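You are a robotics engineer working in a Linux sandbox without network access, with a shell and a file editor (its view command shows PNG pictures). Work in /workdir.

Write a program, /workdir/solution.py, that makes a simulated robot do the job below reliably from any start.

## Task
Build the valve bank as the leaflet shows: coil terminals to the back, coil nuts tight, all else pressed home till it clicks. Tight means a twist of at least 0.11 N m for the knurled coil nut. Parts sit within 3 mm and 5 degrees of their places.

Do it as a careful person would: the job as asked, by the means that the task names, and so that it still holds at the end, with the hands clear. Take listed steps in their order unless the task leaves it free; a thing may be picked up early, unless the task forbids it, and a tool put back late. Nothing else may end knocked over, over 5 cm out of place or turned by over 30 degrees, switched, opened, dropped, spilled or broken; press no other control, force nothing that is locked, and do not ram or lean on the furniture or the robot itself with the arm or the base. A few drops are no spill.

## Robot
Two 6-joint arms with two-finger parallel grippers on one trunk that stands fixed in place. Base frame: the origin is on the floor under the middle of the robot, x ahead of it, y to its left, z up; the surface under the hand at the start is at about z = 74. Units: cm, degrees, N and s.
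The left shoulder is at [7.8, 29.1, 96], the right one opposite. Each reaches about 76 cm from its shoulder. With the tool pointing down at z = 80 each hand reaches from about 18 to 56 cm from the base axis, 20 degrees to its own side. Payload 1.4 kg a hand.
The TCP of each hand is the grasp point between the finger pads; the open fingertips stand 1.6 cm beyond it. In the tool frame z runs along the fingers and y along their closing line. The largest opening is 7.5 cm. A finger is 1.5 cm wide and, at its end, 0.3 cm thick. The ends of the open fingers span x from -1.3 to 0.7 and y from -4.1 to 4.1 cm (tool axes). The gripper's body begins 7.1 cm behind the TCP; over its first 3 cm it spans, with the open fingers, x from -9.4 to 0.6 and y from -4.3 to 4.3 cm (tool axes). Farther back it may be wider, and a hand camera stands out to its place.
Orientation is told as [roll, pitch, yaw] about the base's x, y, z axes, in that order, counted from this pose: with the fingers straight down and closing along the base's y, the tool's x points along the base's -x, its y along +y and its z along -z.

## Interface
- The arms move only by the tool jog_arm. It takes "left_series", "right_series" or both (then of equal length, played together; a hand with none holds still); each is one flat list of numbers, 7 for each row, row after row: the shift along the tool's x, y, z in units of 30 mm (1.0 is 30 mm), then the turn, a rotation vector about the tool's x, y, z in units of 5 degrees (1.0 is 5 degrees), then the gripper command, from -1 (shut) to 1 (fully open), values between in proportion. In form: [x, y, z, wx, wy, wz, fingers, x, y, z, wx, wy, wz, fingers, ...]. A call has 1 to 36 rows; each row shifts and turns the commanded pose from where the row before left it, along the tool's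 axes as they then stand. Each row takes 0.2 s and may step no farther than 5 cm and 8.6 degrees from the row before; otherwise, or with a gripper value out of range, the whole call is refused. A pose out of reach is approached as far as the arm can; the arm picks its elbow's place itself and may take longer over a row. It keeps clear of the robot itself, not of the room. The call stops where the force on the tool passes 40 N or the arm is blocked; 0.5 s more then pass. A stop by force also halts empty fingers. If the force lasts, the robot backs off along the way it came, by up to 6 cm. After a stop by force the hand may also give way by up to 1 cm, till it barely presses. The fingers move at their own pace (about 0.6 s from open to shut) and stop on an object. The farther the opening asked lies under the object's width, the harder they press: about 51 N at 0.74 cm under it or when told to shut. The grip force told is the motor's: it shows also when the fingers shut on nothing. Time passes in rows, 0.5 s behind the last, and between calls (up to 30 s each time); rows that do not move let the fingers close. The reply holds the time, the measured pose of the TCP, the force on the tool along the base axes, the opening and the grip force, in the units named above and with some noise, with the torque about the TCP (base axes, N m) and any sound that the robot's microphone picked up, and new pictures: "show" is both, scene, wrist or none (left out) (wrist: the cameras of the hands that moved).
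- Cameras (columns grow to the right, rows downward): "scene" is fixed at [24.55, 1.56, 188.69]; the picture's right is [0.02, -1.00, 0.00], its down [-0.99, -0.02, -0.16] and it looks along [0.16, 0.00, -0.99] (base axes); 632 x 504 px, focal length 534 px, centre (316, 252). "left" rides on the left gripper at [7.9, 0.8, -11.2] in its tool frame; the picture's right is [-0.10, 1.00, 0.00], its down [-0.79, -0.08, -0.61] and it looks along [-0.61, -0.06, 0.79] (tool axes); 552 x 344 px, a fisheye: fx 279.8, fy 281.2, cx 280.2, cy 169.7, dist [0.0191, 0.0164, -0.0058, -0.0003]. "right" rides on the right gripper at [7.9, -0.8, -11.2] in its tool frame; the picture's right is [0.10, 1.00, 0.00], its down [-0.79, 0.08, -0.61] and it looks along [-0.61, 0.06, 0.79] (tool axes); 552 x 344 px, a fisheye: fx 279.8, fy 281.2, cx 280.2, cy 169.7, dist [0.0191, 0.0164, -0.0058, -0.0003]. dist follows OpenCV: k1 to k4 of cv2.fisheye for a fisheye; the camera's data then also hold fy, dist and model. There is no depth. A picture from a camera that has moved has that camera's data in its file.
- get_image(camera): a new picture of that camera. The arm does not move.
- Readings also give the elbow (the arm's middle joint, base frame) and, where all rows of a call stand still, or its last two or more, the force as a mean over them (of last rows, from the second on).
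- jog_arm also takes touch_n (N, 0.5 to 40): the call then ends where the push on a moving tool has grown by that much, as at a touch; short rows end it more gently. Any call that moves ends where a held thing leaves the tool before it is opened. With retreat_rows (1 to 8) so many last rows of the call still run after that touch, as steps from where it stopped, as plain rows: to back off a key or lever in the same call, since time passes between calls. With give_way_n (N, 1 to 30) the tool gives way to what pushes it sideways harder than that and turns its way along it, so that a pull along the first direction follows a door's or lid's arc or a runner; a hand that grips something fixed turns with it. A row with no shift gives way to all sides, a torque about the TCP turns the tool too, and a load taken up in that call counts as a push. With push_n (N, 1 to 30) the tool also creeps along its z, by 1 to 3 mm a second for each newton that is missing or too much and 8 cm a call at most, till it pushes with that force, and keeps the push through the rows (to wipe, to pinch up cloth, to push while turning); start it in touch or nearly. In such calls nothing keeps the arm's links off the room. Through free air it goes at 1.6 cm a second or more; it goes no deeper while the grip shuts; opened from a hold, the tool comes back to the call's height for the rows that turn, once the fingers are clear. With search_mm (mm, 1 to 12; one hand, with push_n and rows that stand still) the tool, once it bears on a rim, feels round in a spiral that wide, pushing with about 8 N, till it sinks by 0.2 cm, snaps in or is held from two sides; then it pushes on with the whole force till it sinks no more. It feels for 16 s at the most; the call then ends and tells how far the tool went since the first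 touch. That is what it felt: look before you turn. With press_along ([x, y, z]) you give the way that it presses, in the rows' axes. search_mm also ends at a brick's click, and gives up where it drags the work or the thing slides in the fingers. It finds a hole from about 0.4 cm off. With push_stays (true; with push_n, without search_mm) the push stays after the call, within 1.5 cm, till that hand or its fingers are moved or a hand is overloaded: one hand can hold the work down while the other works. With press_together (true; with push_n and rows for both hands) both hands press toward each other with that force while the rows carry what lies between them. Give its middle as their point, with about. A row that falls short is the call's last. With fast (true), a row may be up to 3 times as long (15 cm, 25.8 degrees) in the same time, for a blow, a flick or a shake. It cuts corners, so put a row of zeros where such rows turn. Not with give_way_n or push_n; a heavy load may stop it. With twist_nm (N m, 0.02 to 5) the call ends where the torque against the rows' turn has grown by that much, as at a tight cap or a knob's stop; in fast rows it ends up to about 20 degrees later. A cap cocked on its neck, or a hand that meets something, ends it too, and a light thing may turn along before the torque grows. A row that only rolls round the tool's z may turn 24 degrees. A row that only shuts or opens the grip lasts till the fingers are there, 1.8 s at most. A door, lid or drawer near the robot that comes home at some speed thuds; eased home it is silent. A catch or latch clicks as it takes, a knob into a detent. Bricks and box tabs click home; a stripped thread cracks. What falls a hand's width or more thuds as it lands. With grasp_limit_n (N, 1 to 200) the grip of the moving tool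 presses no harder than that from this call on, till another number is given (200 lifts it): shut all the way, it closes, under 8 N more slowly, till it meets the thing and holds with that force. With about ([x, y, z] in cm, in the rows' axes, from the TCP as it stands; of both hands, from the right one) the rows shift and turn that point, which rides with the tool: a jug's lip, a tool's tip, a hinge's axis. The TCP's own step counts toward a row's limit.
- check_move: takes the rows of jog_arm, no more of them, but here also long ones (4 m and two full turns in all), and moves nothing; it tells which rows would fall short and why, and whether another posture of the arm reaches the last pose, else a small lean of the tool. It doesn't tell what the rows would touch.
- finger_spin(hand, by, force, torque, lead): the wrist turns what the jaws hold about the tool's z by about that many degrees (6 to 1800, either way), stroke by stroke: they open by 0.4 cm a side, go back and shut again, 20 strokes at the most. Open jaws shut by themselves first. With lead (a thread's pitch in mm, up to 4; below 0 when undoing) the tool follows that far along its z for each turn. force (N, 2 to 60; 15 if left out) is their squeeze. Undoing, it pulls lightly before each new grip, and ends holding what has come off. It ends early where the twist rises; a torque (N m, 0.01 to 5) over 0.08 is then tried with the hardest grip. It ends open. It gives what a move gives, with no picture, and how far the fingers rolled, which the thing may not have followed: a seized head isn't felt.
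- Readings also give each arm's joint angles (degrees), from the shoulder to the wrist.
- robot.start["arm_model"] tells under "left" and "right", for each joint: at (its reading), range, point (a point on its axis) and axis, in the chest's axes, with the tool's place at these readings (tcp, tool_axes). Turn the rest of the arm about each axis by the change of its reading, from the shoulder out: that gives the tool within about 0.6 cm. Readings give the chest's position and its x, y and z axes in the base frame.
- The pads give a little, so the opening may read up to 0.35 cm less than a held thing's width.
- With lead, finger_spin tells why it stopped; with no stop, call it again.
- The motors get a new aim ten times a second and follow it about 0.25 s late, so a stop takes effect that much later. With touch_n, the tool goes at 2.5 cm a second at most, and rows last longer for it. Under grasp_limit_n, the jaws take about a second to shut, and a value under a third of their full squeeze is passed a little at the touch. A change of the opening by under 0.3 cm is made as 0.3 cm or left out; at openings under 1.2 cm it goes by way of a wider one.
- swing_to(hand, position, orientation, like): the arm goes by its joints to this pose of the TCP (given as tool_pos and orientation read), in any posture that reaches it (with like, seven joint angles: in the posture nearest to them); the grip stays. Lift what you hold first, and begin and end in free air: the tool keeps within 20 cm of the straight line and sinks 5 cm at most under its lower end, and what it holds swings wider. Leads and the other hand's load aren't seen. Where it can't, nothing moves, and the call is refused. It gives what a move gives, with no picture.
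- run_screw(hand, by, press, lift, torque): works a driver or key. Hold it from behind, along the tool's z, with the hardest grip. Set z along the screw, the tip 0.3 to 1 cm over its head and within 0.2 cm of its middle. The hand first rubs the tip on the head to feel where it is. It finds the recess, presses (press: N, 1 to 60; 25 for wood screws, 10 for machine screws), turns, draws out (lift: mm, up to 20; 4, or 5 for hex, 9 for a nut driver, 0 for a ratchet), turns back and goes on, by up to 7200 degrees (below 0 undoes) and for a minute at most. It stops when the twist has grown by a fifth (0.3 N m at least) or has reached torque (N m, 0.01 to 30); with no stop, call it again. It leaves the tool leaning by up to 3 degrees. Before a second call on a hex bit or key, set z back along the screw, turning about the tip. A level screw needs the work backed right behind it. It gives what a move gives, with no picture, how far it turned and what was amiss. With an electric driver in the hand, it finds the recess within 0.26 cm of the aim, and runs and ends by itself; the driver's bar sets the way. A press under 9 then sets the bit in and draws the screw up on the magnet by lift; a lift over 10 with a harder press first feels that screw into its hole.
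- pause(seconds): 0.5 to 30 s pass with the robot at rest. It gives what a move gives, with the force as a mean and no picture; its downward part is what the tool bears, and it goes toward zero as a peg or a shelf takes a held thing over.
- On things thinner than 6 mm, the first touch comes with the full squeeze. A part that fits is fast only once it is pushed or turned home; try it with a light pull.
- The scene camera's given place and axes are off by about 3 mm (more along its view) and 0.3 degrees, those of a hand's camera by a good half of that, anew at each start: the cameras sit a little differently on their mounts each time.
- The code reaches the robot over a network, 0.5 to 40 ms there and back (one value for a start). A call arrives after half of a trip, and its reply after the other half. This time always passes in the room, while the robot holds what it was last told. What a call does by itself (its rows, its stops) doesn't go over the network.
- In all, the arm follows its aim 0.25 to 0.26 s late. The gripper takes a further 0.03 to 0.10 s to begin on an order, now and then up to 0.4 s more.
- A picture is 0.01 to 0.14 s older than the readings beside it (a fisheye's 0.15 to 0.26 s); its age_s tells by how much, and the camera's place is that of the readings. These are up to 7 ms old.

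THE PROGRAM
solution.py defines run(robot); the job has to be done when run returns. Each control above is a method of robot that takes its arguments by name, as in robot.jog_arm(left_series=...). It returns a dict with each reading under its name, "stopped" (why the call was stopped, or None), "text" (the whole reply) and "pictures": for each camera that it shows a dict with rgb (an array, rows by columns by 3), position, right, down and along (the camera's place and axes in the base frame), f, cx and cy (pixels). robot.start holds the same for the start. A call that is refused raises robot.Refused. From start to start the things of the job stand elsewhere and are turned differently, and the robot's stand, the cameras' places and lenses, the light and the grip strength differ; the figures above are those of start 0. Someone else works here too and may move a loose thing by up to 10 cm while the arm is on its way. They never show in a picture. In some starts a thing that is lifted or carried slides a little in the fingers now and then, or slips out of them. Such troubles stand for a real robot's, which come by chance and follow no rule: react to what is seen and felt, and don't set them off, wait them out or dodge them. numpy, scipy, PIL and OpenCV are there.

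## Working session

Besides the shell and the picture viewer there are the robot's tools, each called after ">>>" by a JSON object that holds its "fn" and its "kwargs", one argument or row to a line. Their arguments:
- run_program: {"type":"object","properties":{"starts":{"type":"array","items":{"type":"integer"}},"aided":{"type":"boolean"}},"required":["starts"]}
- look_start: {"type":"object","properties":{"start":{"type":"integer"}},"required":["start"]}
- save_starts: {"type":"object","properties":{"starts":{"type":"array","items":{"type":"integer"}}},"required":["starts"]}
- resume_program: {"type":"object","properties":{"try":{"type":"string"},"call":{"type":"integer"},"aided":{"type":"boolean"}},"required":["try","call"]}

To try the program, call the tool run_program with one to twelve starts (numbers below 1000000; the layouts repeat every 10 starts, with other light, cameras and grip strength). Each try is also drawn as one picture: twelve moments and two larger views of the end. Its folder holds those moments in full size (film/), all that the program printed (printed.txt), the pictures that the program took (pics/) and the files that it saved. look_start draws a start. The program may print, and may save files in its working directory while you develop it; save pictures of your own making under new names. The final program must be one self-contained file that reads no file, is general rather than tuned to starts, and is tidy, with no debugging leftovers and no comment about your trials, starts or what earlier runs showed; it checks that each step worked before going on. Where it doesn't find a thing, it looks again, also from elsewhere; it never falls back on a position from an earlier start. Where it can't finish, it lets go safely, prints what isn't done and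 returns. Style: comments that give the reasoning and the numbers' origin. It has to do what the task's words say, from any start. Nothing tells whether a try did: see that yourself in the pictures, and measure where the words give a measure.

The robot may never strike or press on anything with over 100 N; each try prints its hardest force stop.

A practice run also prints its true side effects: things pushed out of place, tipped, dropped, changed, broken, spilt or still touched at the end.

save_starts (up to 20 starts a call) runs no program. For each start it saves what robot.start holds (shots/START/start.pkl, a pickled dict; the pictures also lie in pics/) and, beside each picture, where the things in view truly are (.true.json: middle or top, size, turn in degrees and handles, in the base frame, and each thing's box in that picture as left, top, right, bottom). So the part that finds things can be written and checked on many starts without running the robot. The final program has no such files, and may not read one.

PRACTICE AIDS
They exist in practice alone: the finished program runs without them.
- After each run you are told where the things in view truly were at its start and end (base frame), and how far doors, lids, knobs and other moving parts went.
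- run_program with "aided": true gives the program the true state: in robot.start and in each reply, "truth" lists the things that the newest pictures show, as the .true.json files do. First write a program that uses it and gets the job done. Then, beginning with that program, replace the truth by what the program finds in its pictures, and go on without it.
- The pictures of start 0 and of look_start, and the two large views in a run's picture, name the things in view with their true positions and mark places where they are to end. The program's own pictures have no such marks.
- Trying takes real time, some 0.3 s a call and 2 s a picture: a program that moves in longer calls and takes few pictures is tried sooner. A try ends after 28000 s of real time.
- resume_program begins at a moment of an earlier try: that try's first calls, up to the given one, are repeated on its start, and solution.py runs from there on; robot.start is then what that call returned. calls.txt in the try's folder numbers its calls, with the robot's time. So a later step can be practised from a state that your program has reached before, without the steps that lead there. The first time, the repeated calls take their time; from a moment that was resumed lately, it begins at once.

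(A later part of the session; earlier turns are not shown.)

```bash
cd /workdir; cat src/f_room.py src/g_plan.py
```

```text
# ---------------------------------------------------------------- the bench
CELL, CORNER, CELLS = 0.2, np.array([-10.0, -110.0]), (550, 1000)      # the height map's grid


def cells(points):
    index = np.clip((points[..., :2] - CORNER) / CELL + 0.5, 0, np.array(CELLS) - 1).astype(int)
    return index[..., 0], index[..., 1]


def height_map(things):
    """The top of the bench and of these things, cell by cell."""
    out = np.full(CELLS, TABLE, np.float32)
    for thing in things:
        rim = cells(carry(thing.pose, thing.kind.solid.points))
        i, j = np.mgrid[rim[0].min():rim[0].max() + 1, rim[1].min():rim[1].max() + 1].reshape(2, -1)
        eyes = np.column_stack([CORNER[0] + i * CELL, CORNER[1] + j * CELL, np.full(len(i), 150.0)])
        drop = thing.kind.solid.cast(carry(inverse(thing.pose), eyes), np.tile(-thing.pose[2, :3], (len(i), 1)))[0]
        out[i, j] = np.maximum(out[i, j], 150 - drop)
    return out


def widened(heights, margin):
    size = 2 * int(round(margin / CELL)) + 1
    return cv2.dilate(heights, cv2.getStructuringElement(cv2.MORPH_ELLIPSE, (size, size)))


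class Thing:
    """Something on the bench, with its best known pose."""

    def __init__(self, kind, place):
        self.kind, self.pose = kind, place

    @property
    def middle(self):
        return carry(self.pose, self.kind.solid.middle)


def shapes(things):
    return [(thing.kind.solid, thing.pose) for thing in things]


class Bench:
    """What lies where. The manifold, as the scene camera first shows it, fixes the frame for both arms."""

    def __init__(self, picture):
        # The bench is 80 by 120 cm, with the manifold near its middle and square to it.
        finder = Finder(picture, [], lambda p: (np.abs(p[..., 0] - 54) < 36) & (np.abs(p[..., 1] + 8) < 50))
        _, match, place = finder.search(MANIFOLD, (50, -8), 20, yaws=np.arange(-15, 16, 3))
        for _ in range(2):
            fit = Fit(picture, [(MANIFOLD.solid, place)], [], place[:3, 3], spread(1, 1, 0.01, 0.01, 0.01, 3), reach=8)
            place = fit.motion @ place
        if match < 1 or fit.share < 0.5:
            raise Snag("the manifold is not in sight")
        self.manifold = Thing(MANIFOLD, place)
        self.fixed, self.built, self.loose = [self.manifold], [], []
        self.finder, self.floor = finder, height_map(self.fixed)
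        self.mirages = []           # parts that a close look did not bear out
        self.failed = []            # tool poses at which a grip or a drag went wrong

    def covers(self, points):
        return (np.abs(points[..., 0] - 54) < 36) & (np.abs(points[..., 1] - self.manifold.pose[1, 3]) < 59)

    def things(self, *but):
        return [thing for thing in self.fixed + self.built + self.loose if thing not in but]

    def at_hand(self, kind):
        return [thing for thing in self.loose if thing.kind is kind]

    def is_new(self, thing, chances=1):
        """Whether no such part is known here, nor has been looked for in vain so often."""
        known, missed = [sum(t.kind is thing.kind and norm(t.middle - thing.middle) < 1.7 for t in things)
                         for things in (self.things(), self.mirages)]
        return not known and missed < chances

    def shunned(self, tools):
        """A price for tool poses like those that went wrong before."""
        return sum(4.0 * (norm(tools[:, :3, 3] - tool[:3, 3]) < 3) * (norm(turn_of(inverse(tool) @ tools)) < 25) for tool in self.failed)

    def free_spots(self, thing, count):
        """Well spread spots near the robot, and well inside the bench, where a part can be set down with the most room."""
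        free = ndimage.distance_transform_edt(height_map(self.things(thing)) < TABLE + 0.1) * CELL - thing.kind.solid.radius
        across = np.arange(-45, 46.0) + self.manifold.pose[1, 3]
        spots = np.stack(np.meshgrid(np.arange(28, 45.0), across, [TABLE]), axis=-1).reshape(-1, 3)
        room, out = free[cells(spots)], []
        merit = np.where(room > 0.8, np.minimum(room, 5) - np.abs(spots - [36, 0, 0]) @ [0.05, 0.03, 0], -np.inf)
        while len(out) < count and merit.max() > -np.inf:
            out.append(spots[merit.argmax()])
            merit[norm(spots - out[-1]) < 7] = -np.inf
        return np.array(out)

    def search(self, finder, kind, spot, reach, rests=None):
        """As Finder.search, on the bench and on whatever else near the spot could bear a part."""
        found = []
        for level in np.unique(self.floor[cells(lattice(spot, 1.5, 1.5))].round(1)) if kind is not RACK else [TABLE]:
            score, match, place = finder.search(kind, spot, reach, rests, level=level)
            borne = kind is RACK or abs(self.floor[cells(carry(place, kind.solid.middle))] - level) < 0.2
            found.append((score * (1 if borne else 0.6), match, place))
        return max(found, key=lambda f: f[0])

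    def find(self, finder, kind, count, centre, reach, least):
        """Adds up to so many things of a kind that a picture shows within reach of a spot, with the least match."""
        spots = finder.seeds(kind, kind.paint, centre, reach)[:5 * count + 2]
        found = [self.search(finder, kind, spot, 1 + kind.solid.radius / 3) for spot in spots]
        for _, match, place in sorted(found, key=lambda f: -f[0]):
            thing = Thing(kind, place)
            # The bank's shaded channels and glints mimic parts with a match of up to 1.5.
            if count and match > (least if kind is RACK or self.floor[cells(thing.middle)] == TABLE else 1.7) and self.is_new(thing):
                log('   found',kind.name,thing.middle,round(match,2),kind.rest_of(place)) #DEBUG
                slack = spread(0.3, 0.3, 0.01, 0.01, 0.01, 4)
                thing.pose = Fit(finder.picture, shapes([thing]), finder.known, thing.middle, slack, 4, 1.5).motion @ place
                (self.fixed if kind is RACK else self.loose).append(thing)
                count -= 1

    def survey(self, picture, wanted):
        """Finds the leaflet, the rack and the wanted kinds anew: clear and big ones first, so that they explain their pixels."""
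        centre, before = self.manifold.pose[:3, 3] + [4, 0, 0], self.loose
        self.finder = finder = Finder(picture, shapes([self.manifold] + self.built), self.covers)
        leaflet = finder.search(LEAFLET, centre + [24, 0, 0], 16, yaws=np.arange(-12, 13, 3))[2]
        self.fixed, self.loose = [self.manifold, Thing(LEAFLET, leaflet), Thing(PLATFORM, np.eye(4))], []
        finder.known = shapes(self.things())
        self.find(finder, RACK, 1, centre, 60, 0.35)
        self.floor = height_map([t for t in self.fixed + self.built if t.kind in (MANIFOLD, RACK, PLATE, *VALVES)])
        for least, kind in itertools.product((1.25, 0.35), sorted(dict.fromkeys(wanted), key=lambda k: -k.bulk * (k is not NUT_KIND))):
            # Rather than a faint match, take a part that was seen here before and has not been missed since.
            for thing in before if least < 1 else []:
                if thing.kind is kind and len(self.at_hand(kind)) < wanted.count(kind) and self.is_new(thing):
                    log('   found',kind.name,thing.middle,'kept',kind.rest_of(thing.pose)) #DEBUG
                    self.loose.append(thing)
            finder.known = shapes(self.things())
            if len(self.at_hand(kind)) < wanted.count(kind):
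                self.find(finder, kind, wanted.count(kind) - len(self.at_hand(kind)), centre, 60, least)
        finder.known = shapes(self.things())

    def suspects(self, kind):
        """Spots where the last survey shows something like a part: a list for the open bench, and one for the rest."""
        paint = "steel" if kind is NUT_KIND else kind.paint             # a nut on its edge shows no hole
        spots = self.finder.seeds(kind, paint, self.manifold.pose[:3, 3] + [4, 0, 0], 60)
        taken = widened(height_map(self.things()), 0.8) > TABLE
        return [[spot for spot in spots if taken[cells(spot)] == near][:6] for near in (False, True)]

# ---------------------------------------------------------------- grips
# Spots on a finger's inner face (tool x, z) that may meet a part, and a price for lying near the edge.
PADS = [(0.2, 1.25, 2.5), (-0.1, 1.1, 1.2), (-0.37, 1.14, 1.5), (-0.35, 0.9, 1.2), (-0.15, 0.6, 0.4), (-0.5, 0.1, 0.0)]
ROUND = np.arange(0.0, 360, 15)


class Grips:
    """The ways to hold a kind of part, as poses of the tool in the part's frame.

    Each family is a closing axis, a width, the points to grip, a price, and whether the part can be fitted so held.
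    """

    def __init__(self, *families):
        rows = []
        for axis, width, points, price, fits in families:
            across = unit(np.cross(axis, EZ if abs(axis[2]) < 0.5 else EY))
            for sign, point, (x, z, edge) in itertools.product((1, -1), points, PADS):
                frame = pose(np.column_stack([across, sign * axis, np.cross(across, sign * axis)]), point)
                rows += [(tool, point, width, price + edge, fits) for tool in frame @ spin(EY, np.arange(0.0, 360, 10)) @ shift(-x, 0, -z)]
        self.tools, self.points, self.widths, self.prices, self.fits = map(np.array, zip(*rows))


def stem_grips(width, heights, length):
    return Grips((EY, width, [(0, 0, z) for z in heights], 0, True), (EZ, length, [(0, 0, length / 2)], 7, False))


VALVE_GRIPS = Grips((EY, 2.2, [(-0.2, 0, 1.8)], 0, True), (EY, 2.2, [(-2.4, 0, 2.0), (2.4, 0, 2.0)], 5, False),
                    (EZ, BODY, [(-1.3, 0, 1.4)], 0, False), (EZ, BODY, [(-2.7, y, 1.4) for y in both(0.3)], 4, False),
                    (EX, 0.78, [(TUBE, 0, 4.3), (TUBE, 0, 5.0)], 1, False),
                    *[(axis, 0.78, [(TUBE, 0, 4.6)], 5, False) for axis in unit(np.array([(1, 1, 0), (1, -1, 0)]))])
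GRIPS = {PLATE: Grips((EY, 2.2, [(0, 0, 1.1)], 0, True), (EY, 2.2, [(-2.4, 0, 1.1), (2.4, 0, 1.1)], 5, False),
                      (EZ, 1.78, [(x, 0, 0.9) for x in (-2.4, 0, 2.4)], 2, False)),
         COIL_KIND: Grips((EY, 2.14, [(0, 0, 1.6)], 0, True), (EZ, 2.52, [(0, 0, 1.3)], 2, False)),
         NUT_KIND: Grips((EY, 2.05, [(0, 0, 0.65), (0, 0, 0.85)], 0, True), (EZ, NUT, [(0, 0, 0.6)], 2, False)),
         STOPPER: stem_grips(1.27, [2.05], 2.8), SILENCER: stem_grips(1.78, [3.1], 5.04),
         NIPPLE: stem_grips(1.74, [2.45], 5.02), GAUGE: Grips((EY, 3.9, [(0, 0, 3.25)], 0, True)),
         **dict.fromkeys(VALVES, VALVE_GRIPS)}


def hand_points():
    """Points round the fingers' rims (x, z, thickness), and on the gripper's body, its motor and the camera."""
    corners = np.array([(0.63, -5.1, 2.3), (0.63, -1.1, 0.67), (0.58, 1.6, 0.3), (-0.8, 1.6, 0.3),
                        (-2.52, -1.1, 0.67), (-4.87, -5.1, 2.3)])
    rim = np.vstack([np.linspace(a, b, int(norm(b - a) / 0.65) + 1, endpoint=False) for a, b in zip(corners, corners[1:])])

    def block(*spans):
        grid = np.stack(np.meshgrid(*[np.linspace(a, b, int((b - a) / 2.3) + 2) for a, b in spans]), axis=-1).reshape(-1, 3)
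        return grid[np.isclose(grid[:, :, None], spans).any(axis=(1, 2))]

    camera = carry(shift(7.9, 0, -11.2) @ spin(EY, -37.7), block(both(1.15), both(2.4), (-2.4, 0.7)))
    return rim, np.vstack([block((-9.4, 0.8), both(4.6), (-10, -7.0)), block((-6, 0.6), both(4.3), (-7.0, -5.1)),
                           block((-8.6, -0.2), both(4.2), (-21, -12)), block((2, 6.5), both(1.5), (-13, -11)), camera])


FINGER_RIM, HAND_BODY = hand_points()
SHUT_BODY = HAND_BODY * np.where((HAND_BODY[:, 2:] > -7) * EY, 2.4 / 4.3, 1)     # with the fingers' roots drawn in
WRIST_MOTOR = carry(spin(EZ, ROUND[::3]), [(3.0, 0, 9.0)])[:, 0]      # its end, in the fifth joint's frame


def finger_points(tools, widths, gaps, swept=True):
    """Points of both fingers, opened by a gap a side; if swept, also where they pass as they shut."""
    x, z, thick = FINGER_RIM.T
    gaps = np.broadcast_to(gaps, widths.shape)[:, None]
    inner = 0 * thick + (0.1 if swept else gaps) + 0 * gaps
    y = widths[:, None] / 2 + np.hstack([inner, (inner + gaps + thick) / 2, gaps + thick])
    y = np.hstack([y, -y])
    return carry(tools, np.stack([np.tile(x, 6) + 0 * y, y, np.tile(z, 6) + 0 * y], axis=-1))


def lowest_tip(tools):
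    """Height of the fingers' lowest corner, for level closing lines."""
    return carry(tools, [(0.58, 0, 1.6), (-0.8, 0, 1.6)])[..., 2].min(axis=-1)


def headroom(heights, points):
    return (points[..., 2] - heights[cells(points)]).min(axis=-1)


class Space:
    """Prices for tool poses among some things; the hand comes and goes vertically, so a height map serves.

    lift is how far above each pose the arm has to reach as well.
    """

    def __init__(self, things, support, lift=0.0):
        heights, self.lift = height_map(things), shift(0, 0, lift)
        # What is no higher than the part's support may be touched; the rest needs a margin from above too.
        self.near = [(widened(heights + 0.6 * m * (heights > support + 0.1), m), price) for m, price in ((0.2, 0), (0.4, 3), (0.8, 1))]
        self.far = [(widened(heights, m) + 0.8 * m, price) for m, price in ((0.8, 0), (1.4, 3), (2.4, 0.7))]

    def price(self, arm, tools, widths, gaps):
        q = arm.joints_for(np.array([tools, self.lift @ tools]))
        room, elbow = arm.room(q).min(axis=0), q[..., 2].min(axis=0)
        # Best are a slight lean toward the camera, which then sees the part well, and joints far from their ends.
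        lean = np.degrees(np.arcsin(np.clip(-tools[:, 2, 0], -1, 1)))
        out = np.maximum(1 - room / 15, 0) ** 2 * 4 + ((lean - 10) / 30) ** 2
        # A nearly straight elbow magnifies the friction in the force reading, and under 40 degrees leaves less than 1 cm.
        out = np.where((room > 1) & (elbow > 28), out + np.maximum(60 - elbow, 0) ** 2 / 220 + 0.7 * np.maximum(40 - elbow, 0), np.inf)
        live = np.flatnonzero(out < np.inf)
        for some in np.array_split(live, len(live) // 3000 + 1) if len(live) else []:
            body = np.hstack([carry(tools[some], HAND_BODY if widths.any() else SHUT_BODY), carry(arm.frames(q[0, some])[4], WRIST_MOTOR)])
            for maps, points in ((self.near, finger_points(tools[some], widths[some], gaps[some])), (self.far, body)):
                where = cells(points)
                for heights, price in maps:
                    out[some] += np.where((points[..., 2] < heights[where]).any(axis=1), price or np.inf, 0)
        return out


def underside(kind, place):
    return carry(place, kind.solid.points)[:, 2].min()


@functools.lru_cache(None)
def usable(kind, up):
    """The grips that come from above, close about level and miss the part, when this way of its frame is up.

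    Each comes with a price, which is high if the fingers pass within 0.8 cm over the part.
    """
    grips, up, out = GRIPS[kind], unit(np.array(up, float)), []
    slant = np.abs(grips.tools[:, :3, 1] @ up)
    for g in np.flatnonzero((grips.tools[:, :3, 2] @ up < -0.3) & (slant < (0.3 if kind.round else 0.1))):
        points = np.vstack([finger_points(grips.tools[[g]], grips.widths[[g]], 0.25, False)[0], carry(grips.tools[g], HAND_BODY)])
        points = points[norm(np.cross(points - kind.solid.middle, up)) < kind.solid.radius]
        air = kind.solid.cast(points + 30 * up, np.tile(-up, (len(points), 1)))[0].min() - 30 if len(points) else np.inf
        if air > 0.3:
            out.append((g, 8 * (air < 0.8)))
    return out


class Options:
    """Every way for either arm to hold a part at any of some poses, with its price.

    skews lean the hand a little more, and tilt and turn it off the part's faces; the shutting fingers then right the part.
    """

    def __init__(self, arms, space, kind, places, gaps=(0.7,), skews=((0, 0, 0),)):
        grips, low, rows = GRIPS[kind], underside(kind, places[0]), []
        pairs = [(k, *way) for k, place in enumerate(places) for way in usable(kind, tuple(place[2, :3].round(2)))]
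        k, g, tight = np.array(pairs, int).reshape(-1, 3).T
        square, centre = places[k] @ grips.tools[g], carry(places[k], grips.points[g, None])[:, 0]
        for lean, tilt, yaw in skews:
            about = pose(turn(tilt * unit(np.cross(square[:, :3, 1], EZ)) + yaw * EZ) @ turn(-lean * square[:, :3, 1]), centre)
            tools = about @ shift(-centre) @ square
            some = np.flatnonzero(lowest_tip(tools) > low - 0.02)
            for (a, arm), gap_ in itertools.product(enumerate(arms), gaps):
                wide = np.full(len(some), gap_ + 0.02 * (abs(tilt) + abs(yaw)))
                price = space.price(arm, tools[some], grips.widths[g[some]], wide)
                price += 3 * (gap_ < 0.5) + 0.25 * (abs(tilt) + abs(yaw)) + 8 * np.abs(square[some, 2, 1]) + tight[some]
                rows += [(a, k[i], g[i], w, p, tools[i], bool(tilt or yaw)) for i, w, p in zip(some, wide, price) if p < np.inf]
        columns = list(zip(*rows)) or [()] * 7
        self.arm, self.place, self.grip = [np.array(c, int) for c in columns[:3]]
        self.gap, self.price, self.tool, self.skewed = [np.array(c) for c in columns[3:]]
        self.places, self.space, self.size = places, space, (len(arms), len(grips.tools))

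    def widest(self, arm, option, width):
        """The gap a side that leaves most room for error at no more risk; on its way down the hand drifts by up to 0.6 cm."""
        gaps = np.array([1.4, 1.05, self.gap[option]])
        return gaps[self.space.price(arm, self.tool[[option] * 3], np.full(3, width), gaps).argmin()]

    def by_grip(self, extra=0.0):
        """The lowest price for each arm and grip."""
        out = np.full(self.size, np.inf)
        np.minimum.at(out, (self.arm, self.grip), self.price + extra)
        return out

    def best(self, arm, grip, extra=0.0):
        return np.argmin(np.where((self.arm == arm) & (self.grip == grip), self.price + extra, np.inf))


def alike(kind, place):
    """The poses that a round part cannot be told apart in."""
    return place @ spin(EZ, ROUND if kind.round else ROUND[:1])


def swept(prices, count):
    """The worst price met from each of the ROUND places on through so many more, clockwise."""
    return np.max([np.roll(prices, k, axis=-1) for k in range(count + 1)], axis=0)


def pick_options(arms, others, thing, skewed=False):
    skews = list(itertools.product((0, 2.5, 5), (0, 13, -13), (0, 18, -18))) if skewed else [(0, 0, 0)]
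    space = Space(others, underside(thing.kind, thing.pose))
    return Options(arms, space, thing.kind, alike(thing.kind, thing.pose), (0.7, 0.35), skews)


def pick_price(arms, others, thing, skewed=False):
    picks = pick_options(arms, others, thing, skewed)
    return (picks.price + GRIPS[thing.kind].prices[picks.grip]).min(initial=np.inf)


class Plan:
    """The cheapest chain of grips from the bench to a part's seat, setting it down on the way where need be."""

    STEP = 14.0         # the price of one more setting down and picking up

    def __init__(self, bench, arms, thing, step):
        self.bench, self.arms, self.thing = bench, arms, thing
        self.others, self.grips = bench.things(thing), GRIPS[thing.kind]
        seats = alike(thing.kind, step.start)
        ends = Options(arms, Space(self.others, step.support, step.lift), thing.kind, seats, (0.6, 0.35))
        table = np.full(ends.size + (len(seats),), np.inf)
        # Fingertips that reach nearly down to the seat would take the push off the part.
        low = 8 * np.maximum(step.support + 0.5 - lowest_tip(ends.tool.reshape(-1, 4, 4)), 0)
        np.minimum.at(table, (ends.arm, ends.grip, ends.place), ends.price + low)
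        self.finish = swept(table, step.run).min(axis=-1) + np.where(self.grips.fits, 0, np.inf)
        self.rests, self.stops, self.onward, self.put = [], None, None, np.full(self.finish.shape, np.inf)

    def add_stops(self):
        """Prices setting the part down, at any free spot, yaw and way up, by what it then takes to finish."""
        kind, now = self.thing.kind, self.thing.pose
        rest = kind.rest_of(now)
        self.put[:] = np.inf
        self.rests = rests = sorted({0, rest}) if rest < kind.usual else range(len(kind.rests))
        places, states, risks = [], [], []
        for spot, k in itertools.product(self.bench.free_spots(self.thing, 10 if len(rests) < 3 else 5), rests):
            same = kind.round and abs(kind.rests[k][2, 2]) > 0.99
            states += list(len(places) + np.arange(len(ROUND)) * (not same))
            places += list(shift(spot) @ spin(EZ, ROUND) @ kind.rests[k])
            risks += [0.04 * norm(spot - now[:3, 3]) + 8 * (k >= kind.usual)] * len(ROUND)
        stops = self.stops = Options(self.arms, Space(self.others, TABLE), kind, np.array(places))
        state, risk = np.array(states)[stops.place], np.array(risks)[stops.place]
        for _ in range(4):
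            value = np.full(len(places), np.inf)
            rest_of_way = np.minimum(self.finish, self.put)[stops.arm, stops.grip]
            np.minimum.at(value, state, stops.price + self.grips.prices[stops.grip] + rest_of_way)
            self.onward = value[state] + risk + self.STEP
            self.put = stops.by_grip(self.onward)

    def choose(self, favour, aside, limit):
        """How to pick the part up where it lies now: the options, the best one's index, and whether it goes home.

        With aside it is to be set down in any case. Gives None where no hand can take it for the limit's price.
        """
        for stage in range(aside, 3):
            if stage == 1 and self.thing.kind.rest_of(self.thing.pose) not in self.rests:
                self.add_stops()
            if stage != 1 or aside:
                picks = pick_options(self.arms, self.others, self.thing, skewed=stage == 2)
            if not len(picks.price):
                continue
            home = np.where(picks.skewed | aside, np.inf, self.finish[picks.arm, picks.grip])
            total = picks.price + self.grips.prices[picks.grip] + np.minimum(home, self.put[picks.arm, picks.grip])
            total[picks.price > limit] = np.inf
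            best = np.argmin(total + favour(picks))
            if total[best] < self.STEP + 2 if stage == 0 else picks.price[best] < 9 and total[best] < np.inf:
                break
        if not len(picks.price) or total[best] == np.inf:
            return None
        self.total=total[best] #DEBUG
        return picks, best, home[best] <= self.put[picks.arm[best], picks.grip[best]]
```

```bash
cd /workdir; sed -n 1,270p src/h_hand.py
```

```text
# ---------------------------------------------------------------- the hands
LOOSE = spread(0.3, 0.3, 0.02, 0.2, 0.2, 6)             # how far a part at rest may be from where it is thought
SEATED = spread(0.05, 0.05, 0.04, 1.0, 0.5, 0.7)
EXACT = spread(0.01, 0.01, 0.01, 0.03, 0.03, 0.03)
FINGERTIP = np.array([0.2, 0, 1.6])
PITCH = 0.125                                           # cm that a nut sinks in a turn, as the pictures show


def resting(kind, place, level):
    """The pose at rest on this level that is nearest to a measured one."""
    down = -place[2, :3]
    if kind.round:
        place = place @ spin(EZ, np.degrees(np.arctan2(down[1], down[0])))
    rest = kind.rests[kind.rest_of(place)]
    twist = place[:3, :3] @ rest[:3, :3].T
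    yaw = np.degrees(np.arctan2(twist[1, 0] - twist[0, 1], twist[0, 0] + twist[1, 1]))
    return shift(*carry(place, kind.solid.middle)[:2], level) @ spin(EZ, yaw) @ rest


def tip_poses(spot, roll=0):
    """Tool poses, by lean and ROUND yaw, whose fingertips reach down to a spot."""
    tools = spin(EZ, ROUND) @ DOWN @ spin(EY, -np.arange(-20.0, 61 if roll else 51, 5))[:, None] @ spin(EZ, roll) @ shift(-FINGERTIP)
    tools[..., :3, 3] += spot - np.multiply.outer(lowest_tip(tools), EZ)
    return tools


class Hand(Arm):
    """An arm that knows the bench and what it holds."""

    def __init__(self, robot, side):
        super().__init__(robot, side)
        self.bench, self.thing, self.calibrated = None, None, False
        self.held, self.pinch, self.clarity = None, None, 0.0       # the part's pose and gripped point in the tool

    def own_shapes(self):
        """What of the hand and its load can hide things from its camera."""
        load = [(self.thing.kind.solid, self.tool @ self.held)] if self.thing else []
        return [(finger_shape(self.width), self.tool), (RAIL, self.tool)] + load

    def check_load(self):
        if self.thing and self.width < 0.3:
            self.bench.loose.remove(self.thing)
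            self.thing = None
            raise Snag("the part slipped out of the fingers")

    def prices(self, space, tools, width, gap_):
        """Space.price for any array of tool poses."""
        flat = tools.reshape(-1, 4, 4)
        return space.price(self, flat, np.full(len(flat), width), np.full(len(flat), gap_)).reshape(tools.shape[:-2])

    # -- going about

    def route(self, goal, opening, margin):
        """Joint postures up from here, and over and down to a goal posture, as low over the bench as is safe."""
        things = self.bench.things(self.thing) if self.bench else []
        # Whatever someone else may have moved is no higher than a standing valve.
        heights = np.maximum(widened(height_map(things), margin + 0.4) + margin, TABLE + TIP + 0.5)
        points = np.vstack([HAND_BODY, *finger_points(np.eye(4), np.array([self.width, opening or self.width]), 0.0)]
                           + ([carry(self.held, self.thing.kind.solid.points[::5]) + [0, 0, 1]] if self.thing else []))

        def above(q):
            tool = self.true_pose(q)
            ups = shift(np.outer(np.arange(0, 0.99 - min(headroom(heights, carry(tool, points)), 0)), EZ)) @ tool
            column = self.joints_for(ups)[1:]
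            return np.vstack([q, column[np.cumprod(self.room(column) > -2).astype(bool)]])

        up, down = above(self.q), above(goal)[::-1]
        over = np.linspace(up[-1], down[0], int(np.abs(down[0] - up[-1]).max() / 4) + 2)
        # Where the straight way in the joints is too low, the shoulder lifts the whole arm over it.
        lifts = np.arange(0, 70, 1.5)
        low = headroom(heights, carry(self.true_pose(over[:, None] - lifts[:, None] * np.eye(6)[1]), points)) < -0.3
        need = (low * (lifts + 1.5)).max(axis=1)
        over[:, 1] -= np.minimum(np.maximum.accumulate(need), np.maximum.accumulate(need[::-1])[::-1])
        return np.vstack([up[2::2], over[:1]]), np.vstack([over[1:], down[1::2], goal])

    def travel(self, goal, opening=None, margin=1.6):
        """Goes to a tool pose or posture. Friction alone can trip the force stop, so a stop is tried again."""
        goal = goal if goal.ndim == 1 else self.joints_for(goal)
        if self.room(goal) < -5:
            raise Snag("out of reach")
        for tries in range(3):
            up, onward = self.route(goal, opening, margin + tries)
            self.follow(up, 2.0 / (1 + tries))
            if not self.halted:
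                self.follow(onward, 3.5 / (1 + tries), grip=None if opening is None else opening / 3.75 - 1)
            self.check_load()
            if not self.halted:
                return
        raise Snag("the arm was stopped on its way")

    def hover(self, tool, height, opening):
        """Goes so high above a tool pose, or as much higher as the opened fingers need to be clear of everything."""
        points = finger_points(shift(0, 0, height) @ tool, np.array([opening]), 0.0)[0]
        short = -headroom(widened(height_map(self.bench.things()), 0.8) + 0.5, points)
        self.travel(self.raised(tool, height + max(short, 0)), opening)

    def rise(self, height):
        self.follow(self.line(self.raised(self.true_pose(self.q), height)), 1.5 if height > 0 else 0.8, rest=2 * (height < 0))

    def park(self):
        goal = PARK * [self.outward, 1, 1, 1, 1, 1]
        if np.abs(self.q - goal).max() > 6:
            self.travel(goal, margin=3.0)

    def view(self, centre, height, yaw, lean):
        """A picture of a spot from above, turned by yaw from the way that the arm reaches out."""
        facing = np.degrees(np.arctan2(*(centre - self.base)[1::-1]))
        # For a far spot the hand first leans more, up to 35 degrees, and then stays back.
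        steps = np.arange(40.0)
        tools = shift(centre + height * EZ) @ spin(EZ, facing + yaw) @ shift(-8, 0, 0) @ DOWN @ spin(EY, -np.minimum(lean + 4 * steps, 35))
        nearer = self.joints_for(shift(np.outer(np.maximum(steps - 6, 0), unit((self.base - centre) * [1, 1, 0]))) @ tools)
        self.travel(nearer[np.argmax((self.room(nearer) > 8) & (nearer[:, 2] > 45))], 7.5, 3.0)
        return self.look()

    def calibrate(self):
        """Looks at its own fingers and at the manifold from three sides, which fixes most of the arm's unknowns."""
        for height, yaw, lean in ((14, 0, 10), (12, 45, 25), (12, -45, 20)):
            picture = self.view(self.bench.manifold.pose[:3, 3] + [0, 8 * self.outward, 0], height, yaw, lean)
            self.observe(picture, self.own_shapes()[:1], self.own_shapes()[1:], self.tool[:3, 3], 9 * EXACT, carried=True)
            self.calibrated |= self.see_bank(picture)
        if not self.calibrated:
            raise Snag("the hand camera does not find the manifold")

    # -- looking

    def others(self, *but):
        return shapes(self.bench.things(self.thing, *but)) + self.own_shapes()

    def see_bank(self, picture):
        manifold = self.bench.manifold
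        # The fit turns about the piece of the manifold that is nearest to the hand.
        centre = carry(manifold.pose, [0, np.clip(carry(inverse(manifold.pose), self.tool[:3, 3])[1], -15, 15), DECK])
        return self.observe(picture, shapes([manifold]), self.others(manifold), centre, EXACT, least=0.45) is not None

    def see_seat(self, picture, step):
        """The motion from where a step's seat should be to where the picture shows it, or None."""
        seen, hosts = self.see_bank(picture), [host.thing for host in step.hosts]
        fit = hosts and self.observe(picture, shapes(hosts), self.others(*hosts), hosts[0].pose[:3, 3], SEATED)
        return fit.motion if fit else np.eye(4) if seen else None

    def see_fitted(self, picture, step):
        """How far a part lies off its seat (cm and degrees), or None if it is not there."""
        motion = self.see_seat(picture, step)
        if motion is None:
            return None
        best = 0.38, None
        for high in np.arange(0, min(step.depth, 1.3) + 0.1, 0.4):
            place = motion @ shift(0, 0, high) @ step.seat
            fit = Fit(picture, [(step.kind.solid, place)], self.others(step.thing), place[:3, 3], spread(0.07, 0.07, 0.2, 2, 2, 3), 4, 2)
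            if fit.share > best[0] and fit.count > 20:
                best = fit.share, gap(motion @ step.seat if step.hosts else step.seat, fit.motion @ place)
                log('      fitted',step.name,high,fit.share,fit.count,best[1]); self.fits.append(fit) #DEBUG
        return best[1]

    def see_loose(self, picture, thing, reach):
        """Finds a part anew within reach of where it was; tells whether it is there."""
        kind, others = thing.kind, self.others(thing)
        level, starts = underside(kind, thing.pose), [(thing.pose, np.zeros(3), 0.45 if reach else 0.33)]
        place = Finder(picture, others, self.bench.covers).identify(thing, reach, level)[0] if reach else None
        if place is not None:
            guess = (carry(place, kind.solid.middle) - thing.middle) * [1, 1, 0]
            log('      find',kind.name,guess,np.argmax(-kind.downs@place[2,:3])) #DEBUG
            # A part that lies about where it was thought serves as a landmark for the arm.
            found = (shift(-guess) @ place, guess, 0.38) if norm(guess) < 1.2 else (place, guess * 1e-6, 0.38)
            # Seen from low down, colours may mislead; then the outline is sought where the part was.
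            starts.insert(0, found)
        for place, guess, least in starts:
            fit = self.observe(picture, [(kind.solid, place)], others, carry(place, kind.solid.middle), LOOSE, guess, least=least)
            if fit is not None:
                thing.pose = resting(kind, fit.motion @ place, level)
                return True
        return False

    def sight(self, picture, thing):
        """As see_loose within 2 cm, with the manifold as a landmark if it is near."""
        if norm(thing.middle - self.bench.manifold.middle) < 25:
            self.see_bank(picture)
        return self.see_loose(picture, thing, 2.0)

    def see_held(self, picture, slack, slides=(0.0, 0.6, 1.2, 1.8, -0.5)):
        """Measures how the part lies in the fingers, also if it has slid or swung; slack is in the bench's axes."""
        self.check_load()
        solid, place, centre = self.thing.kind.solid, self.tool @ self.held, carry(self.tool, self.pinch)
        others = self.others()[:-1]
        # The pads leave it free only to slide along them and to turn about the closing line.
        pads = np.linalg.inv(spread(9, 0.04, 9, 0.5, 20, 0.5 if self.width > 1 else 5, axes=self.tool))
        down, best = unit(np.cross(self.tool[:3, 1], np.cross(self.tool[:3, 1], EZ))), (0.0, None, 0.0)
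        for swing, slide in itertools.product((0, 12, -12, 25, -25), slides):
            start = pose(turn(swing * self.tool[:3, 1]), centre + slide * down) @ shift(-centre) @ place
            doubt = slack + (spread(0.15, 0.15, 0.3, 4, 4, 4) if swing or slide else 0)
            fit = Fit(picture, [(solid, start)], others, centre, np.linalg.inv(np.linalg.inv(doubt) + pads), 8, 2)
            # A change has to match clearly better than no change.
            merit = fit.share * fit.count / (fit.count + 20) - 0.08 * bool(swing or slide) - 0.005 * abs(swing)
            if merit > best[0]:
                best = merit, fit.motion @ start, fit.share
                log('      held',swing,slide,round(fit.share,2),fit.count,gap(place,best[1])); self.fits.append(fit) #DEBUG
            if best[2] > 0.78 * self.clarity:
                break
        if best[2] > 0.3:
            self.held, self.clarity = inverse(self.tool) @ best[1], max(best[2], 0.5)
        return best[2] > 0.3

    def see_collar(self, picture):
        """Tells whether a nut's collar, which has to face down, is on the side that was thought; it shows best in the fingers."""
        fits = [Fit(picture, [(NUT_KIND.solid, self.tool @ held)], self.others()[:-1], carry(self.tool, self.pinch),
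                    spread(0.15, 0.04, 0.2, 0.5, 3, 0.5, axes=self.tool), 8, 2) for held in (self.held, self.held @ OVER)]
        log('      collar',fits[0].share,fits[1].share) #DEBUG
        return fits[1].share < max(fits[0].share + 0.05, 0.4)

    # -- picking up and setting down

    def grasp(self, thing, tool, point, width, gap_):
        """From above the part: goes down round a point of it, looks once more, shuts, and measures the hold.

        Tells whether it holds the part as planned.
        """
        level, offset = underside(thing.kind, thing.pose), inverse(thing.pose) @ tool
        pinch, before = carry(inverse(tool), point), thing.middle
        self.open(width + 2 * gap_)
        self.follow(self.line(self.raised(tool, 3.0)), 2.0)
        if not self.see_loose(self.look(), thing, 0):
            raise Snag("the part is not where it was")
        goal = shift(thing.middle - before) @ tool
        self.poise(self.raised(goal, 3.0), pinch, 0, 0.6, 0.3 * gap_ + 0.05, 3)
        self.rise(goal[2, 3] + 0.5 - self.tool[2, 3])
        # Where the fingertips come close to the bench, they go on till they touch it, which tells the height best.
        air = finger_points(goal, np.array([width]), gap_, False)[..., 2].min() - level
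        touched = air < 0.3
        self.poise(goal, pinch, *((0.5, 0.45) if touched else (0, 0.2)), 0.14, 3)
        if touched:
            self.lower(self.tool[2, 3] - goal[2, 3] + air + 0.8, pinch)
            self.relax()
        low = finger_points(self.tool, np.array([self.width]), 0.0, False)[..., 2].min()
        log('      touch',touched,air,low-level) #DEBUG
        miss = gap(goal, self.tool)
        if miss[2] > 0.6 or norm(miss[:2]) > 0.7:
            log('    landed',miss) #DEBUG
            raise Snag("a finger has landed on something")
        self.shut()
        log('    grasp',thing.kind.name,'width',self.width,width,self.reply[self.side+'_finger_force'],gap(self.tool,goal)) #DEBUG
        # The pads give 0.15 cm at most; the next size of any part is a fifth more or less.
        if not width - 0.3 < self.width < 1.15 * width:
            self.open(max(self.width, width) + 2 * gap_)
            raise Snag("the fingers missed the part")
        held = inverse(shift(0, 0, level - low if touched and low - level < 0.5 else 0) @ self.tool) @ thing.pose
        # Shutting squares the part to the pads and centres it between them.
        centre, closing = carry(held @ inverse(thing.pose), point + thing.middle - before), (held @ offset)[:3, 1]
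        self.thing, self.pinch, self.clarity = thing, centre * [1, 0, 1], 0.5
        self.held = pose(turn(np.degrees(np.cross(closing, EY))), self.pinch) @ shift(-centre) @ held
        picture = self.look()
        self.see_held(picture, spread(0.3, 0.3, 0.04 if touched else 0.15, 1.5, 1.5, 5), [0.0])
        if thing.kind is NUT_KIND and not self.see_collar(picture):
            thing.pose = resting(NUT_KIND, self.tool @ self.held @ OVER, level)
            self.let_go(gap_)
        return self.thing is not None

    def let_go(self, gap_):
        self.relax()
        self.open(self.width + 0.1 + 2 * gap_)
        self.thing = None

    def set_down(self, place, tool, gap_):
        """Puts the part on a place, with the hand about at this tool pose."""
        thing = self.thing
        if thing.kind.round:
            roll = inverse(place) @ tool @ self.held
            place = place @ spin(EZ, np.degrees(np.arctan2(roll[1, 0] - roll[0, 1], roll[0, 0] + roll[1, 1])))
        self.travel(self.raised(place @ inverse(self.held), 2.5))
```

```bash
cd /workdir; sed -n 270,530p src/h_hand.py
```

```text
        self.travel(self.raised(place @ inverse(self.held), 2.5))
        self.see_held(self.look(), spread(0.08, 0.08, 0.3, 3, 3, 3))
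        goal = place @ inverse(self.held)
        self.poise(goal, self.pinch, 0.8, 0.6, 0.4, 4)
        self.lower(self.tool[2, 3] - goal[2, 3] + 1.0, self.pinch)
        self.check_load()
        thing.pose = resting(thing.kind, self.tool @ self.held, TABLE)
        self.let_go(gap_)

    def put_away(self):
        """Sets the part down at a free spot, however it lies in the fingers."""
        kind, others = self.thing.kind, self.bench.things(self.thing)
        rests = np.vstack([alike(kind, rest) for rest in kind.rests])
        spots = shift(self.bench.free_spots(self.thing, 6))
        places = spots[:, None, None] @ spin(EZ, ROUND)[:, None] @ rests
        tools = places @ inverse(self.held)
        # Fingertips that stand out below the part leave it a little way to fall.
        fall = np.maximum(TABLE + 0.1 + np.abs(tools[..., 2, 1]) * (self.width / 2 + 1) - lowest_tip(tools), 0)
        tools[..., 2, 3] += fall
        prices = self.prices(Space(others, TABLE), tools, self.width, 0.7) + 10 * fall + 20 * np.abs(tools[..., 2, 1])
        prices += 8 * (np.arange(len(rests)) >= len(rests) * kind.usual / len(kind.rests))
        best = np.unravel_index(prices.argmin(), prices.shape)
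        self.set_down(shift(0, 0, fall[best]) @ places[best], tools[best], 0.7)

    def drag_pose(self, space, thing, way):
        """The price and pose for moving a part along a way with the shut fingers, and how hard they are to bear down."""
        kind, heights, ahead, level = thing.kind, height_map([thing]), unit(way), underside(thing.kind, thing.pose)
        centre, height = np.r_[CORNER + CELL * np.array(ndimage.center_of_mass(heights - TABLE)), level], heights.max() - level
        # The fingers come down behind the part, with their flat edge or either back toward it. Best they lean along
        # the way, as a rake does; leaning across it they get less far, since the wrist gives.
        leans, rolls = np.arange(-57.5, 58, 5), DOWN @ spin(EZ, np.array([180.0, 90, 270]))
        beside = np.vstack([spin(EX, leans)[:, None] @ rolls, spin(EY, leans[leans > 0])[:, None] @ rolls]).reshape(-1, 4, 4)
        # The tips go down to the bench or, which needs less reach, only 0.45 cm below the part's far edge.
        beside, tips = np.tile(beside, (2, 1, 1)), np.repeat([0.1, height - 0.45], len(beside))
        dearer = 5 * np.abs(beside[:, 1, 2]) + 3 * (tips > 0.1)
        beside = spin(EZ, np.degrees(np.arctan2(ahead[1], ahead[0]))) @ beside
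        beside[:, 2, 3] = level + tips - finger_points(beside, np.zeros(len(beside)), 0.0)[..., 2].min(axis=1)
        # Their middle line passes behind the part's middle, at half its height or 0.8 cm.
        along = (level + np.maximum(min(height / 2, 0.8), tips) - beside[:, 2, 3]) / beside[:, 2, 2]
        beside[:, :2, 3] = centre[:2] - along[:, None] * beside[:, :2, 2]
        backs = shift(-np.outer(np.arange(1, 9, 0.2), ahead))[:, None] @ beside
        touch = headroom(widened(heights, 0.4), finger_points(backs.reshape(-1, 4, 4), np.zeros(len(beside) * len(backs)), 0.0)) < 0
        beside = backs[np.argmin(touch.reshape(len(backs), -1), axis=0), np.arange(len(beside))]
        # A drag by the top needs the least reach, but the tips often slip, and a small part may tip over.
        atop = np.vstack([tip_poses(centre - min(0.35 * kind.solid.radius, 0.6) * ahead, roll) for roll in (0, 60, -60, 90, -90)])
        atop = atop.reshape(-1, 4, 4)
        atop[:, 2, 3] -= headroom(widened(heights, 0.2), finger_points(atop, np.zeros(len(atop)), 0.0))
        tools = np.vstack([beside, atop])
        prices = self.prices(space, np.array([shift(share * way) @ tools for share in np.linspace(0, 1, 5)]), 0.0, 0.0).max(axis=0)
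        prices += self.bench.shunned(tools) + np.r_[dearer, np.full(len(atop), 10 if kind is PLATE else 16)]
        return prices.min(), tools[prices.argmin()], 1.5 if prices.argmin() < len(beside) else 6.0

    def drag(self, thing, goal, way, force):
        """Slides a part along a way with the shut fingertips, which bear down with so many N."""
        before = thing.middle
        self.hover(goal, 3.0, 1.5)
        self.see_loose(self.look(), thing, 0)
        goal = shift(thing.middle - before) @ goal
        self.shut()
        self.poise(goal, FINGERTIP, 1.0, 0.5, 0.15, 10)
        self.lower(self.tool[2, 3] - goal[2, 3] + 0.9, FINGERTIP)
        log('    drag',way,force,gap(goal,self.tool),self.reply[self.side+'_ft_force']) #DEBUG
        self.bench.failed.append(goal)
        self.follow(self.line(shift(way) @ self.true_pose(self.q)), 0.6, push=force, rest=2)
        log('    dragged',gap(goal,self.tool),self.reply[self.side+'_ft_force'],self.halted) #DEBUG
        self.relax()
        self.rise(3.0)

    # -- fitting

    def way_in(self, space, step):
        """The pose, and the gap to open by, at which the part as it is really held is best put on its seat."""
        seats, best = alike(step.kind, step.start), (np.inf, None, None)
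        tools = seats @ inverse(self.held)
        # If the fingertips land up to 0.4 cm before the part is home, a push on its top does the rest.
        tools = shift(np.outer(np.clip(step.support + 0.1 - lowest_tip(tools), 0, 0.4), EZ)) @ tools
        for gap_, extra_price in ((0.6, 0), (0.35, 3), (0.15, 8)):
            prices = self.prices(space, tools, self.width, gap_) + extra_price
            prices = np.minimum(swept(prices, step.run), prices + 20)
            if prices.min() < best[0]:
                best = prices.min(), seats[prices.argmin()], gap_
        if best[0] == np.inf:
            raise Snag("the part sits askew in the fingers")
        return best[1:]

    def offer(self, step, beyond):
        """Lines the part up just above its seat, or so many cm beyond it as the camera looks, and lowers it.

        Gives the seat as last seen and the gap to open by.
        """
        space = Space(self.bench.things(self.thing), step.support, step.lift)
        start, gap_ = self.way_in(space, step)
        entry = shift(0, 0, step.lift)
        hover = self.over(entry @ start @ inverse(self.held), self.held[:3, 3], 2.3)
        if norm(gap(self.tool, hover)[:3]) > 2.5 or norm(gap(self.tool, hover)[3:]) > 10:
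            self.travel(hover)
        motion, sure = np.eye(4), False
        for k in range(6):
            picture, before = self.look(), self.held
            seen = self.see_seat(picture, step)
            motion = motion if seen is None else seen
            sure = self.see_held(picture, spread(0.05, 0.05, 0.3, 2, 2, 2)) and (sure or seen is not None)
            if norm(gap(before, self.held) / [1, 1, 1, 15, 15, 15]) > 0.35:
                gap_ = self.way_in(space, step)[1]
            aside = shift(beyond * unit((start[:3, 3] - picture.pose[:3, 3]) * [1, 1, 0]))
            goal, tip = aside @ entry @ motion @ start @ inverse(self.held), self.held[:3, 3]
            if not self.poise(goal, tip, 0.65, 0.35, 0.07 if k < 2 else 0.1, 10 if step.kind.round else 0.8) and (sure or k):
                break
        if not sure:
            raise Snag("the part or its seat is not in sight")
        log('    entry',k,gap(entry@motion@start,self.tool@self.held)) #DEBUG
        self.lower(self.tool[2, 3] - goal[2, 3] + 1.2, tip)
        self.check_load()
        return motion @ step.seat, gap_

    def arc(self, axis, tool, angles):
        """Joint postures that swing a tool pose round a vertical axis, as far as the arm can follow."""
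        path = self.joints_for(shift(axis) @ spin(EZ, angles) @ shift(-axis) @ tool)
        return path[np.cumprod(self.room(path) > -1).astype(bool)]

    def twist(self, axis, angle, **options):
        """Turns what it grips clockwise, by the angle at most; tells how far it got."""
        before, path = self.tool, self.arc(axis, self.tool, np.linspace(0, -angle, int(angle / 7) + 2)[1:])
        if len(path):
            self.follow(path, **options)
        return -gap(before, self.tool)[5]

    def catch(self, step, seat):
        """Starts a nut on its thread, which takes it within a quarter turn; a light pull then tells whether it has."""
        tip = self.held[:3, 3]
        self.press(tip, (3, 5))
        self.twist(seat[:3, 3], 100, push=4, rest=2)
        self.relax()
        before = self.tool[2, 3]
        self.send(self.paced([self.pressing(-3, tip)]), rest=1)
        log('      pull',self.tool[2,3]-before,gap(seat,self.tool@self.held),self.reply[self.side+'_ft_force']) #DEBUG
        return self.tool[2, 3] - before < 0.45

    def enter(self, step, seat):
        """Presses a part into its seat, feeling round for it if need be; tells whether it is in."""
        def inside():
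            self.check_load()
            return self.clicked() or step.depth - (self.tool @ self.held - seat)[2, 3] > np.clip(step.depth / 2 - 0.25, 0, 0.7)

        tip = self.held[:3, 3]
        self.press(tip, (4, 8))
        if not inside():
            self.send([], rest=6, push_n=8, search_mm=4, press_along=(-self.tool[2, :3]).tolist())
            log('      search',carry(self.tool,tip)-seat[:3,3],self.reply['time']) #DEBUG
        if inside() or step.depth == PIN:
            self.press(tip, (8, 12) if step.kind is COIL_KIND else (12, 16, 20, 24))
        if inside() and not self.clicked():
            # The part may have slid up the fingers rather than into its seat.
            self.relax()
            self.see_held(self.look(), spread(0.05, 0.05, 0.2, 2, 2, 2), (0.0, -0.5, -1.0))
        return inside()

    def insert(self, step):
        """Puts the held part on its seat, lets go and draws back; tells whether it clicked."""
        thing, kind, self.heard = self.thing, step.kind, ""
        # One camera tells distance worst, to some 1.5 mm, so further tries are made nearer and farther.
        for beyond in (0, -0.14, 0.14, -0.28, 0.28):
            seat, gap_ = self.offer(step, beyond)
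            home = self.catch(step, seat) if kind is NUT_KIND else self.enter(step, seat)
            say('    pressed',step.name,home,self.clicked(),gap(seat, self.tool @ self.held)) #DEBUG
            if home:
                break
            self.relax()
            self.rise(2.0)
        else:
            raise Snag("the part does not find its seat")
        self.let_go(gap_)
        thing.pose, step.thing = step.seat, thing
        self.bench.loose.remove(thing)
        self.bench.built.append(thing)
        self.rise(np.clip(carry(step.start, kind.solid.middle * 2)[2] + 0.8 - lowest_tip(self.tool), 2.0, 3.5))
        return self.clicked() and kind is not NUT_KIND

    def tap_pose(self, step):
        """The price and pose for pushing a part home with the shut fingertips, and their point that bears on it."""
        top = (-0.2, 0, BODY) if step.kind in VALVES else (-1.15 * (step.kind is COIL_KIND), 0, 2 * step.kind.solid.middle[2])
        spot = carry(step.seat, top)
        tools = tip_poses(spot + 0.1 * EZ).reshape(-1, 4, 4)
        # Leaning fingers bear with their lower edge, which goes on the part's middle.
        leans = np.degrees(np.arcsin(-tools[:, 2, 0]))
        edges = FINGERTIP * EZ + np.outer(np.clip(leans / 15, -0.45, 0.45), EX)
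        tools[:, :2, 3] += (spot - carry(tools, edges[:, None])[:, 0])[:, :2]
        # At a lean of 10 degrees the tips are right under the wrist, so the push is straightest and can be hardest.
        prices = self.prices(Space(self.bench.things(), spot[2]), tools, 0.0, 0.0) + np.abs(leans - 10) / 5 + self.bench.shunned(tools)
        return prices.min(), tools[prices.argmin()], edges[prices.argmin()]

    def tap(self, step):
        """Pushes a part that stands proud home; tells whether it clicked."""
        (_, tool, edge), self.heard = self.tap_pose(step), ""
        say('    tap',self.side,_,'lean',np.degrees(np.arcsin(-tool[2,0])),'yaw',np.degrees(np.arctan2(-tool[0,1],tool[1,1]))) #DEBUG
        self.travel(self.over(tool, edge, 3.5), 2.5)
        motion = self.see_seat(self.look(), step)
        goal = shift(0, 0, min(step.depth, 1.0)) @ (tool if motion is None else motion @ tool)
        self.shut()
        self.poise(goal, edge, 0.7, 0.5, 0.1, 10)
        self.lower(self.tool[2, 3] - goal[2, 3] + 1.5, edge)
        self.press(edge, (5, 10, 15) if step.kind is COIL_KIND else (5, 10, 15, 20, 24, 28))
        self.relax()
        self.rise(3.0)
        self.open(4.5)
        self.bench.failed += [tool] * (not self.clicked())
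        return self.clicked()

    def stroke_pose(self, step):
        """The price, starting pose and angle of the best stroke that turns a nut."""
        # The fingertips stay 0.35 cm above the coil, which leaves them 0.85 cm of the nut.
        tools = tip_poses(step.seat[:3, 3] + 0.35 * EZ)
        prices = self.prices(Space(self.bench.things(step.thing), step.support), tools, 2.05, 0.9)
        prices = np.array([swept(prices, count) + 60 / count for count in range(2, 12)])
        count, lean, yaw = np.unravel_index(prices.argmin(), prices.shape)
        return prices.min(), tools[lean, yaw], 15.0 * (count + 2)

    def tighten(self, step, high):
        """Runs a nut down stroke by stroke and pulls it tight.

        Even a few N against the tube lever its valve over. So each grip is lined up with care and kept light,
        until the nut is nearly down; from then on a stroke ends at a twist well above the 0.11 N m asked.
        """
        _, start, span = self.stroke_pose(step)
        say('    stroke',_,span,np.degrees(np.arcsin(-start[2,0])),np.degrees(np.arctan2(-start[0,1],start[1,1]))) #DEBUG
        self.travel(self.over(start, FINGERTIP, 2.0), 3.8)
        motion, misses, stops = np.eye(4), 0, 0
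        for _ in range(int(3600 / span) + 6):
            step.thing.pose = shift(0, 0, high) @ step.seat
            seen = self.see_seat(self.look(), step)
            motion = motion if seen is None else seen
            axis = carry(motion, step.seat[:3, 3])
            goal = shift(axis - step.seat[:3, 3] + max(high - 0.25, 0) * EZ) @ start
            self.poise(shift(0, 0, 0.08) @ goal, FINGERTIP, 0, 0.2, 0.16, 10)
            turned, last, self.heard = 0.0, high < 0.02, ""
            e0=gap(goal,self.tool) #DEBUG
            if -0.2 < self.tool[2, 3] - goal[2, 3] < 0.4 and norm(gap(self.tool, goal)[:2]) < 0.5:
                self.shut(200 if last else 12)
            if 1.7 < self.width < 2.2:
                w0=self.width #DEBUG
                turned = self.twist(axis, span, push=1.5, **({"twist_nm": 0.25} if last else {}))
                stops = stops + 1 if "torque" in self.halted and (turned < 15 or not stops) else int("torque" in self.halted)
                high = max(high - turned / 360 * PITCH * (self.width > 1.7), 0)
            misses = misses + 1 if self.width < 1.7 or self.width > 2.2 else 0
            log('    stroke',round(high,2),e0[:3],'turned',turned,'z',self.tool[2,3]-goal[2,3],self.width,stops,self.heard,[x[1:] for x in truths(self.reply,axis,2) if 'nut' in x[0]]) #DEBUG
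            self.relax()
            self.open(3.8)
            if stops >= 2 or misses >= 3 or "pop" in self.heard:
                break
            # The open fingers go back a little higher, so that they clear the coil.
            back = np.linspace(-turned, 0, int(abs(turned) / 7) + 2)
            self.follow(self.arc(axis, self.over(goal, FINGERTIP, 0.6), back))
        step.thing.pose = step.seat
        self.rise(2.0)
        if stops < 2:
            raise Snag("the nut does not come tight")
```

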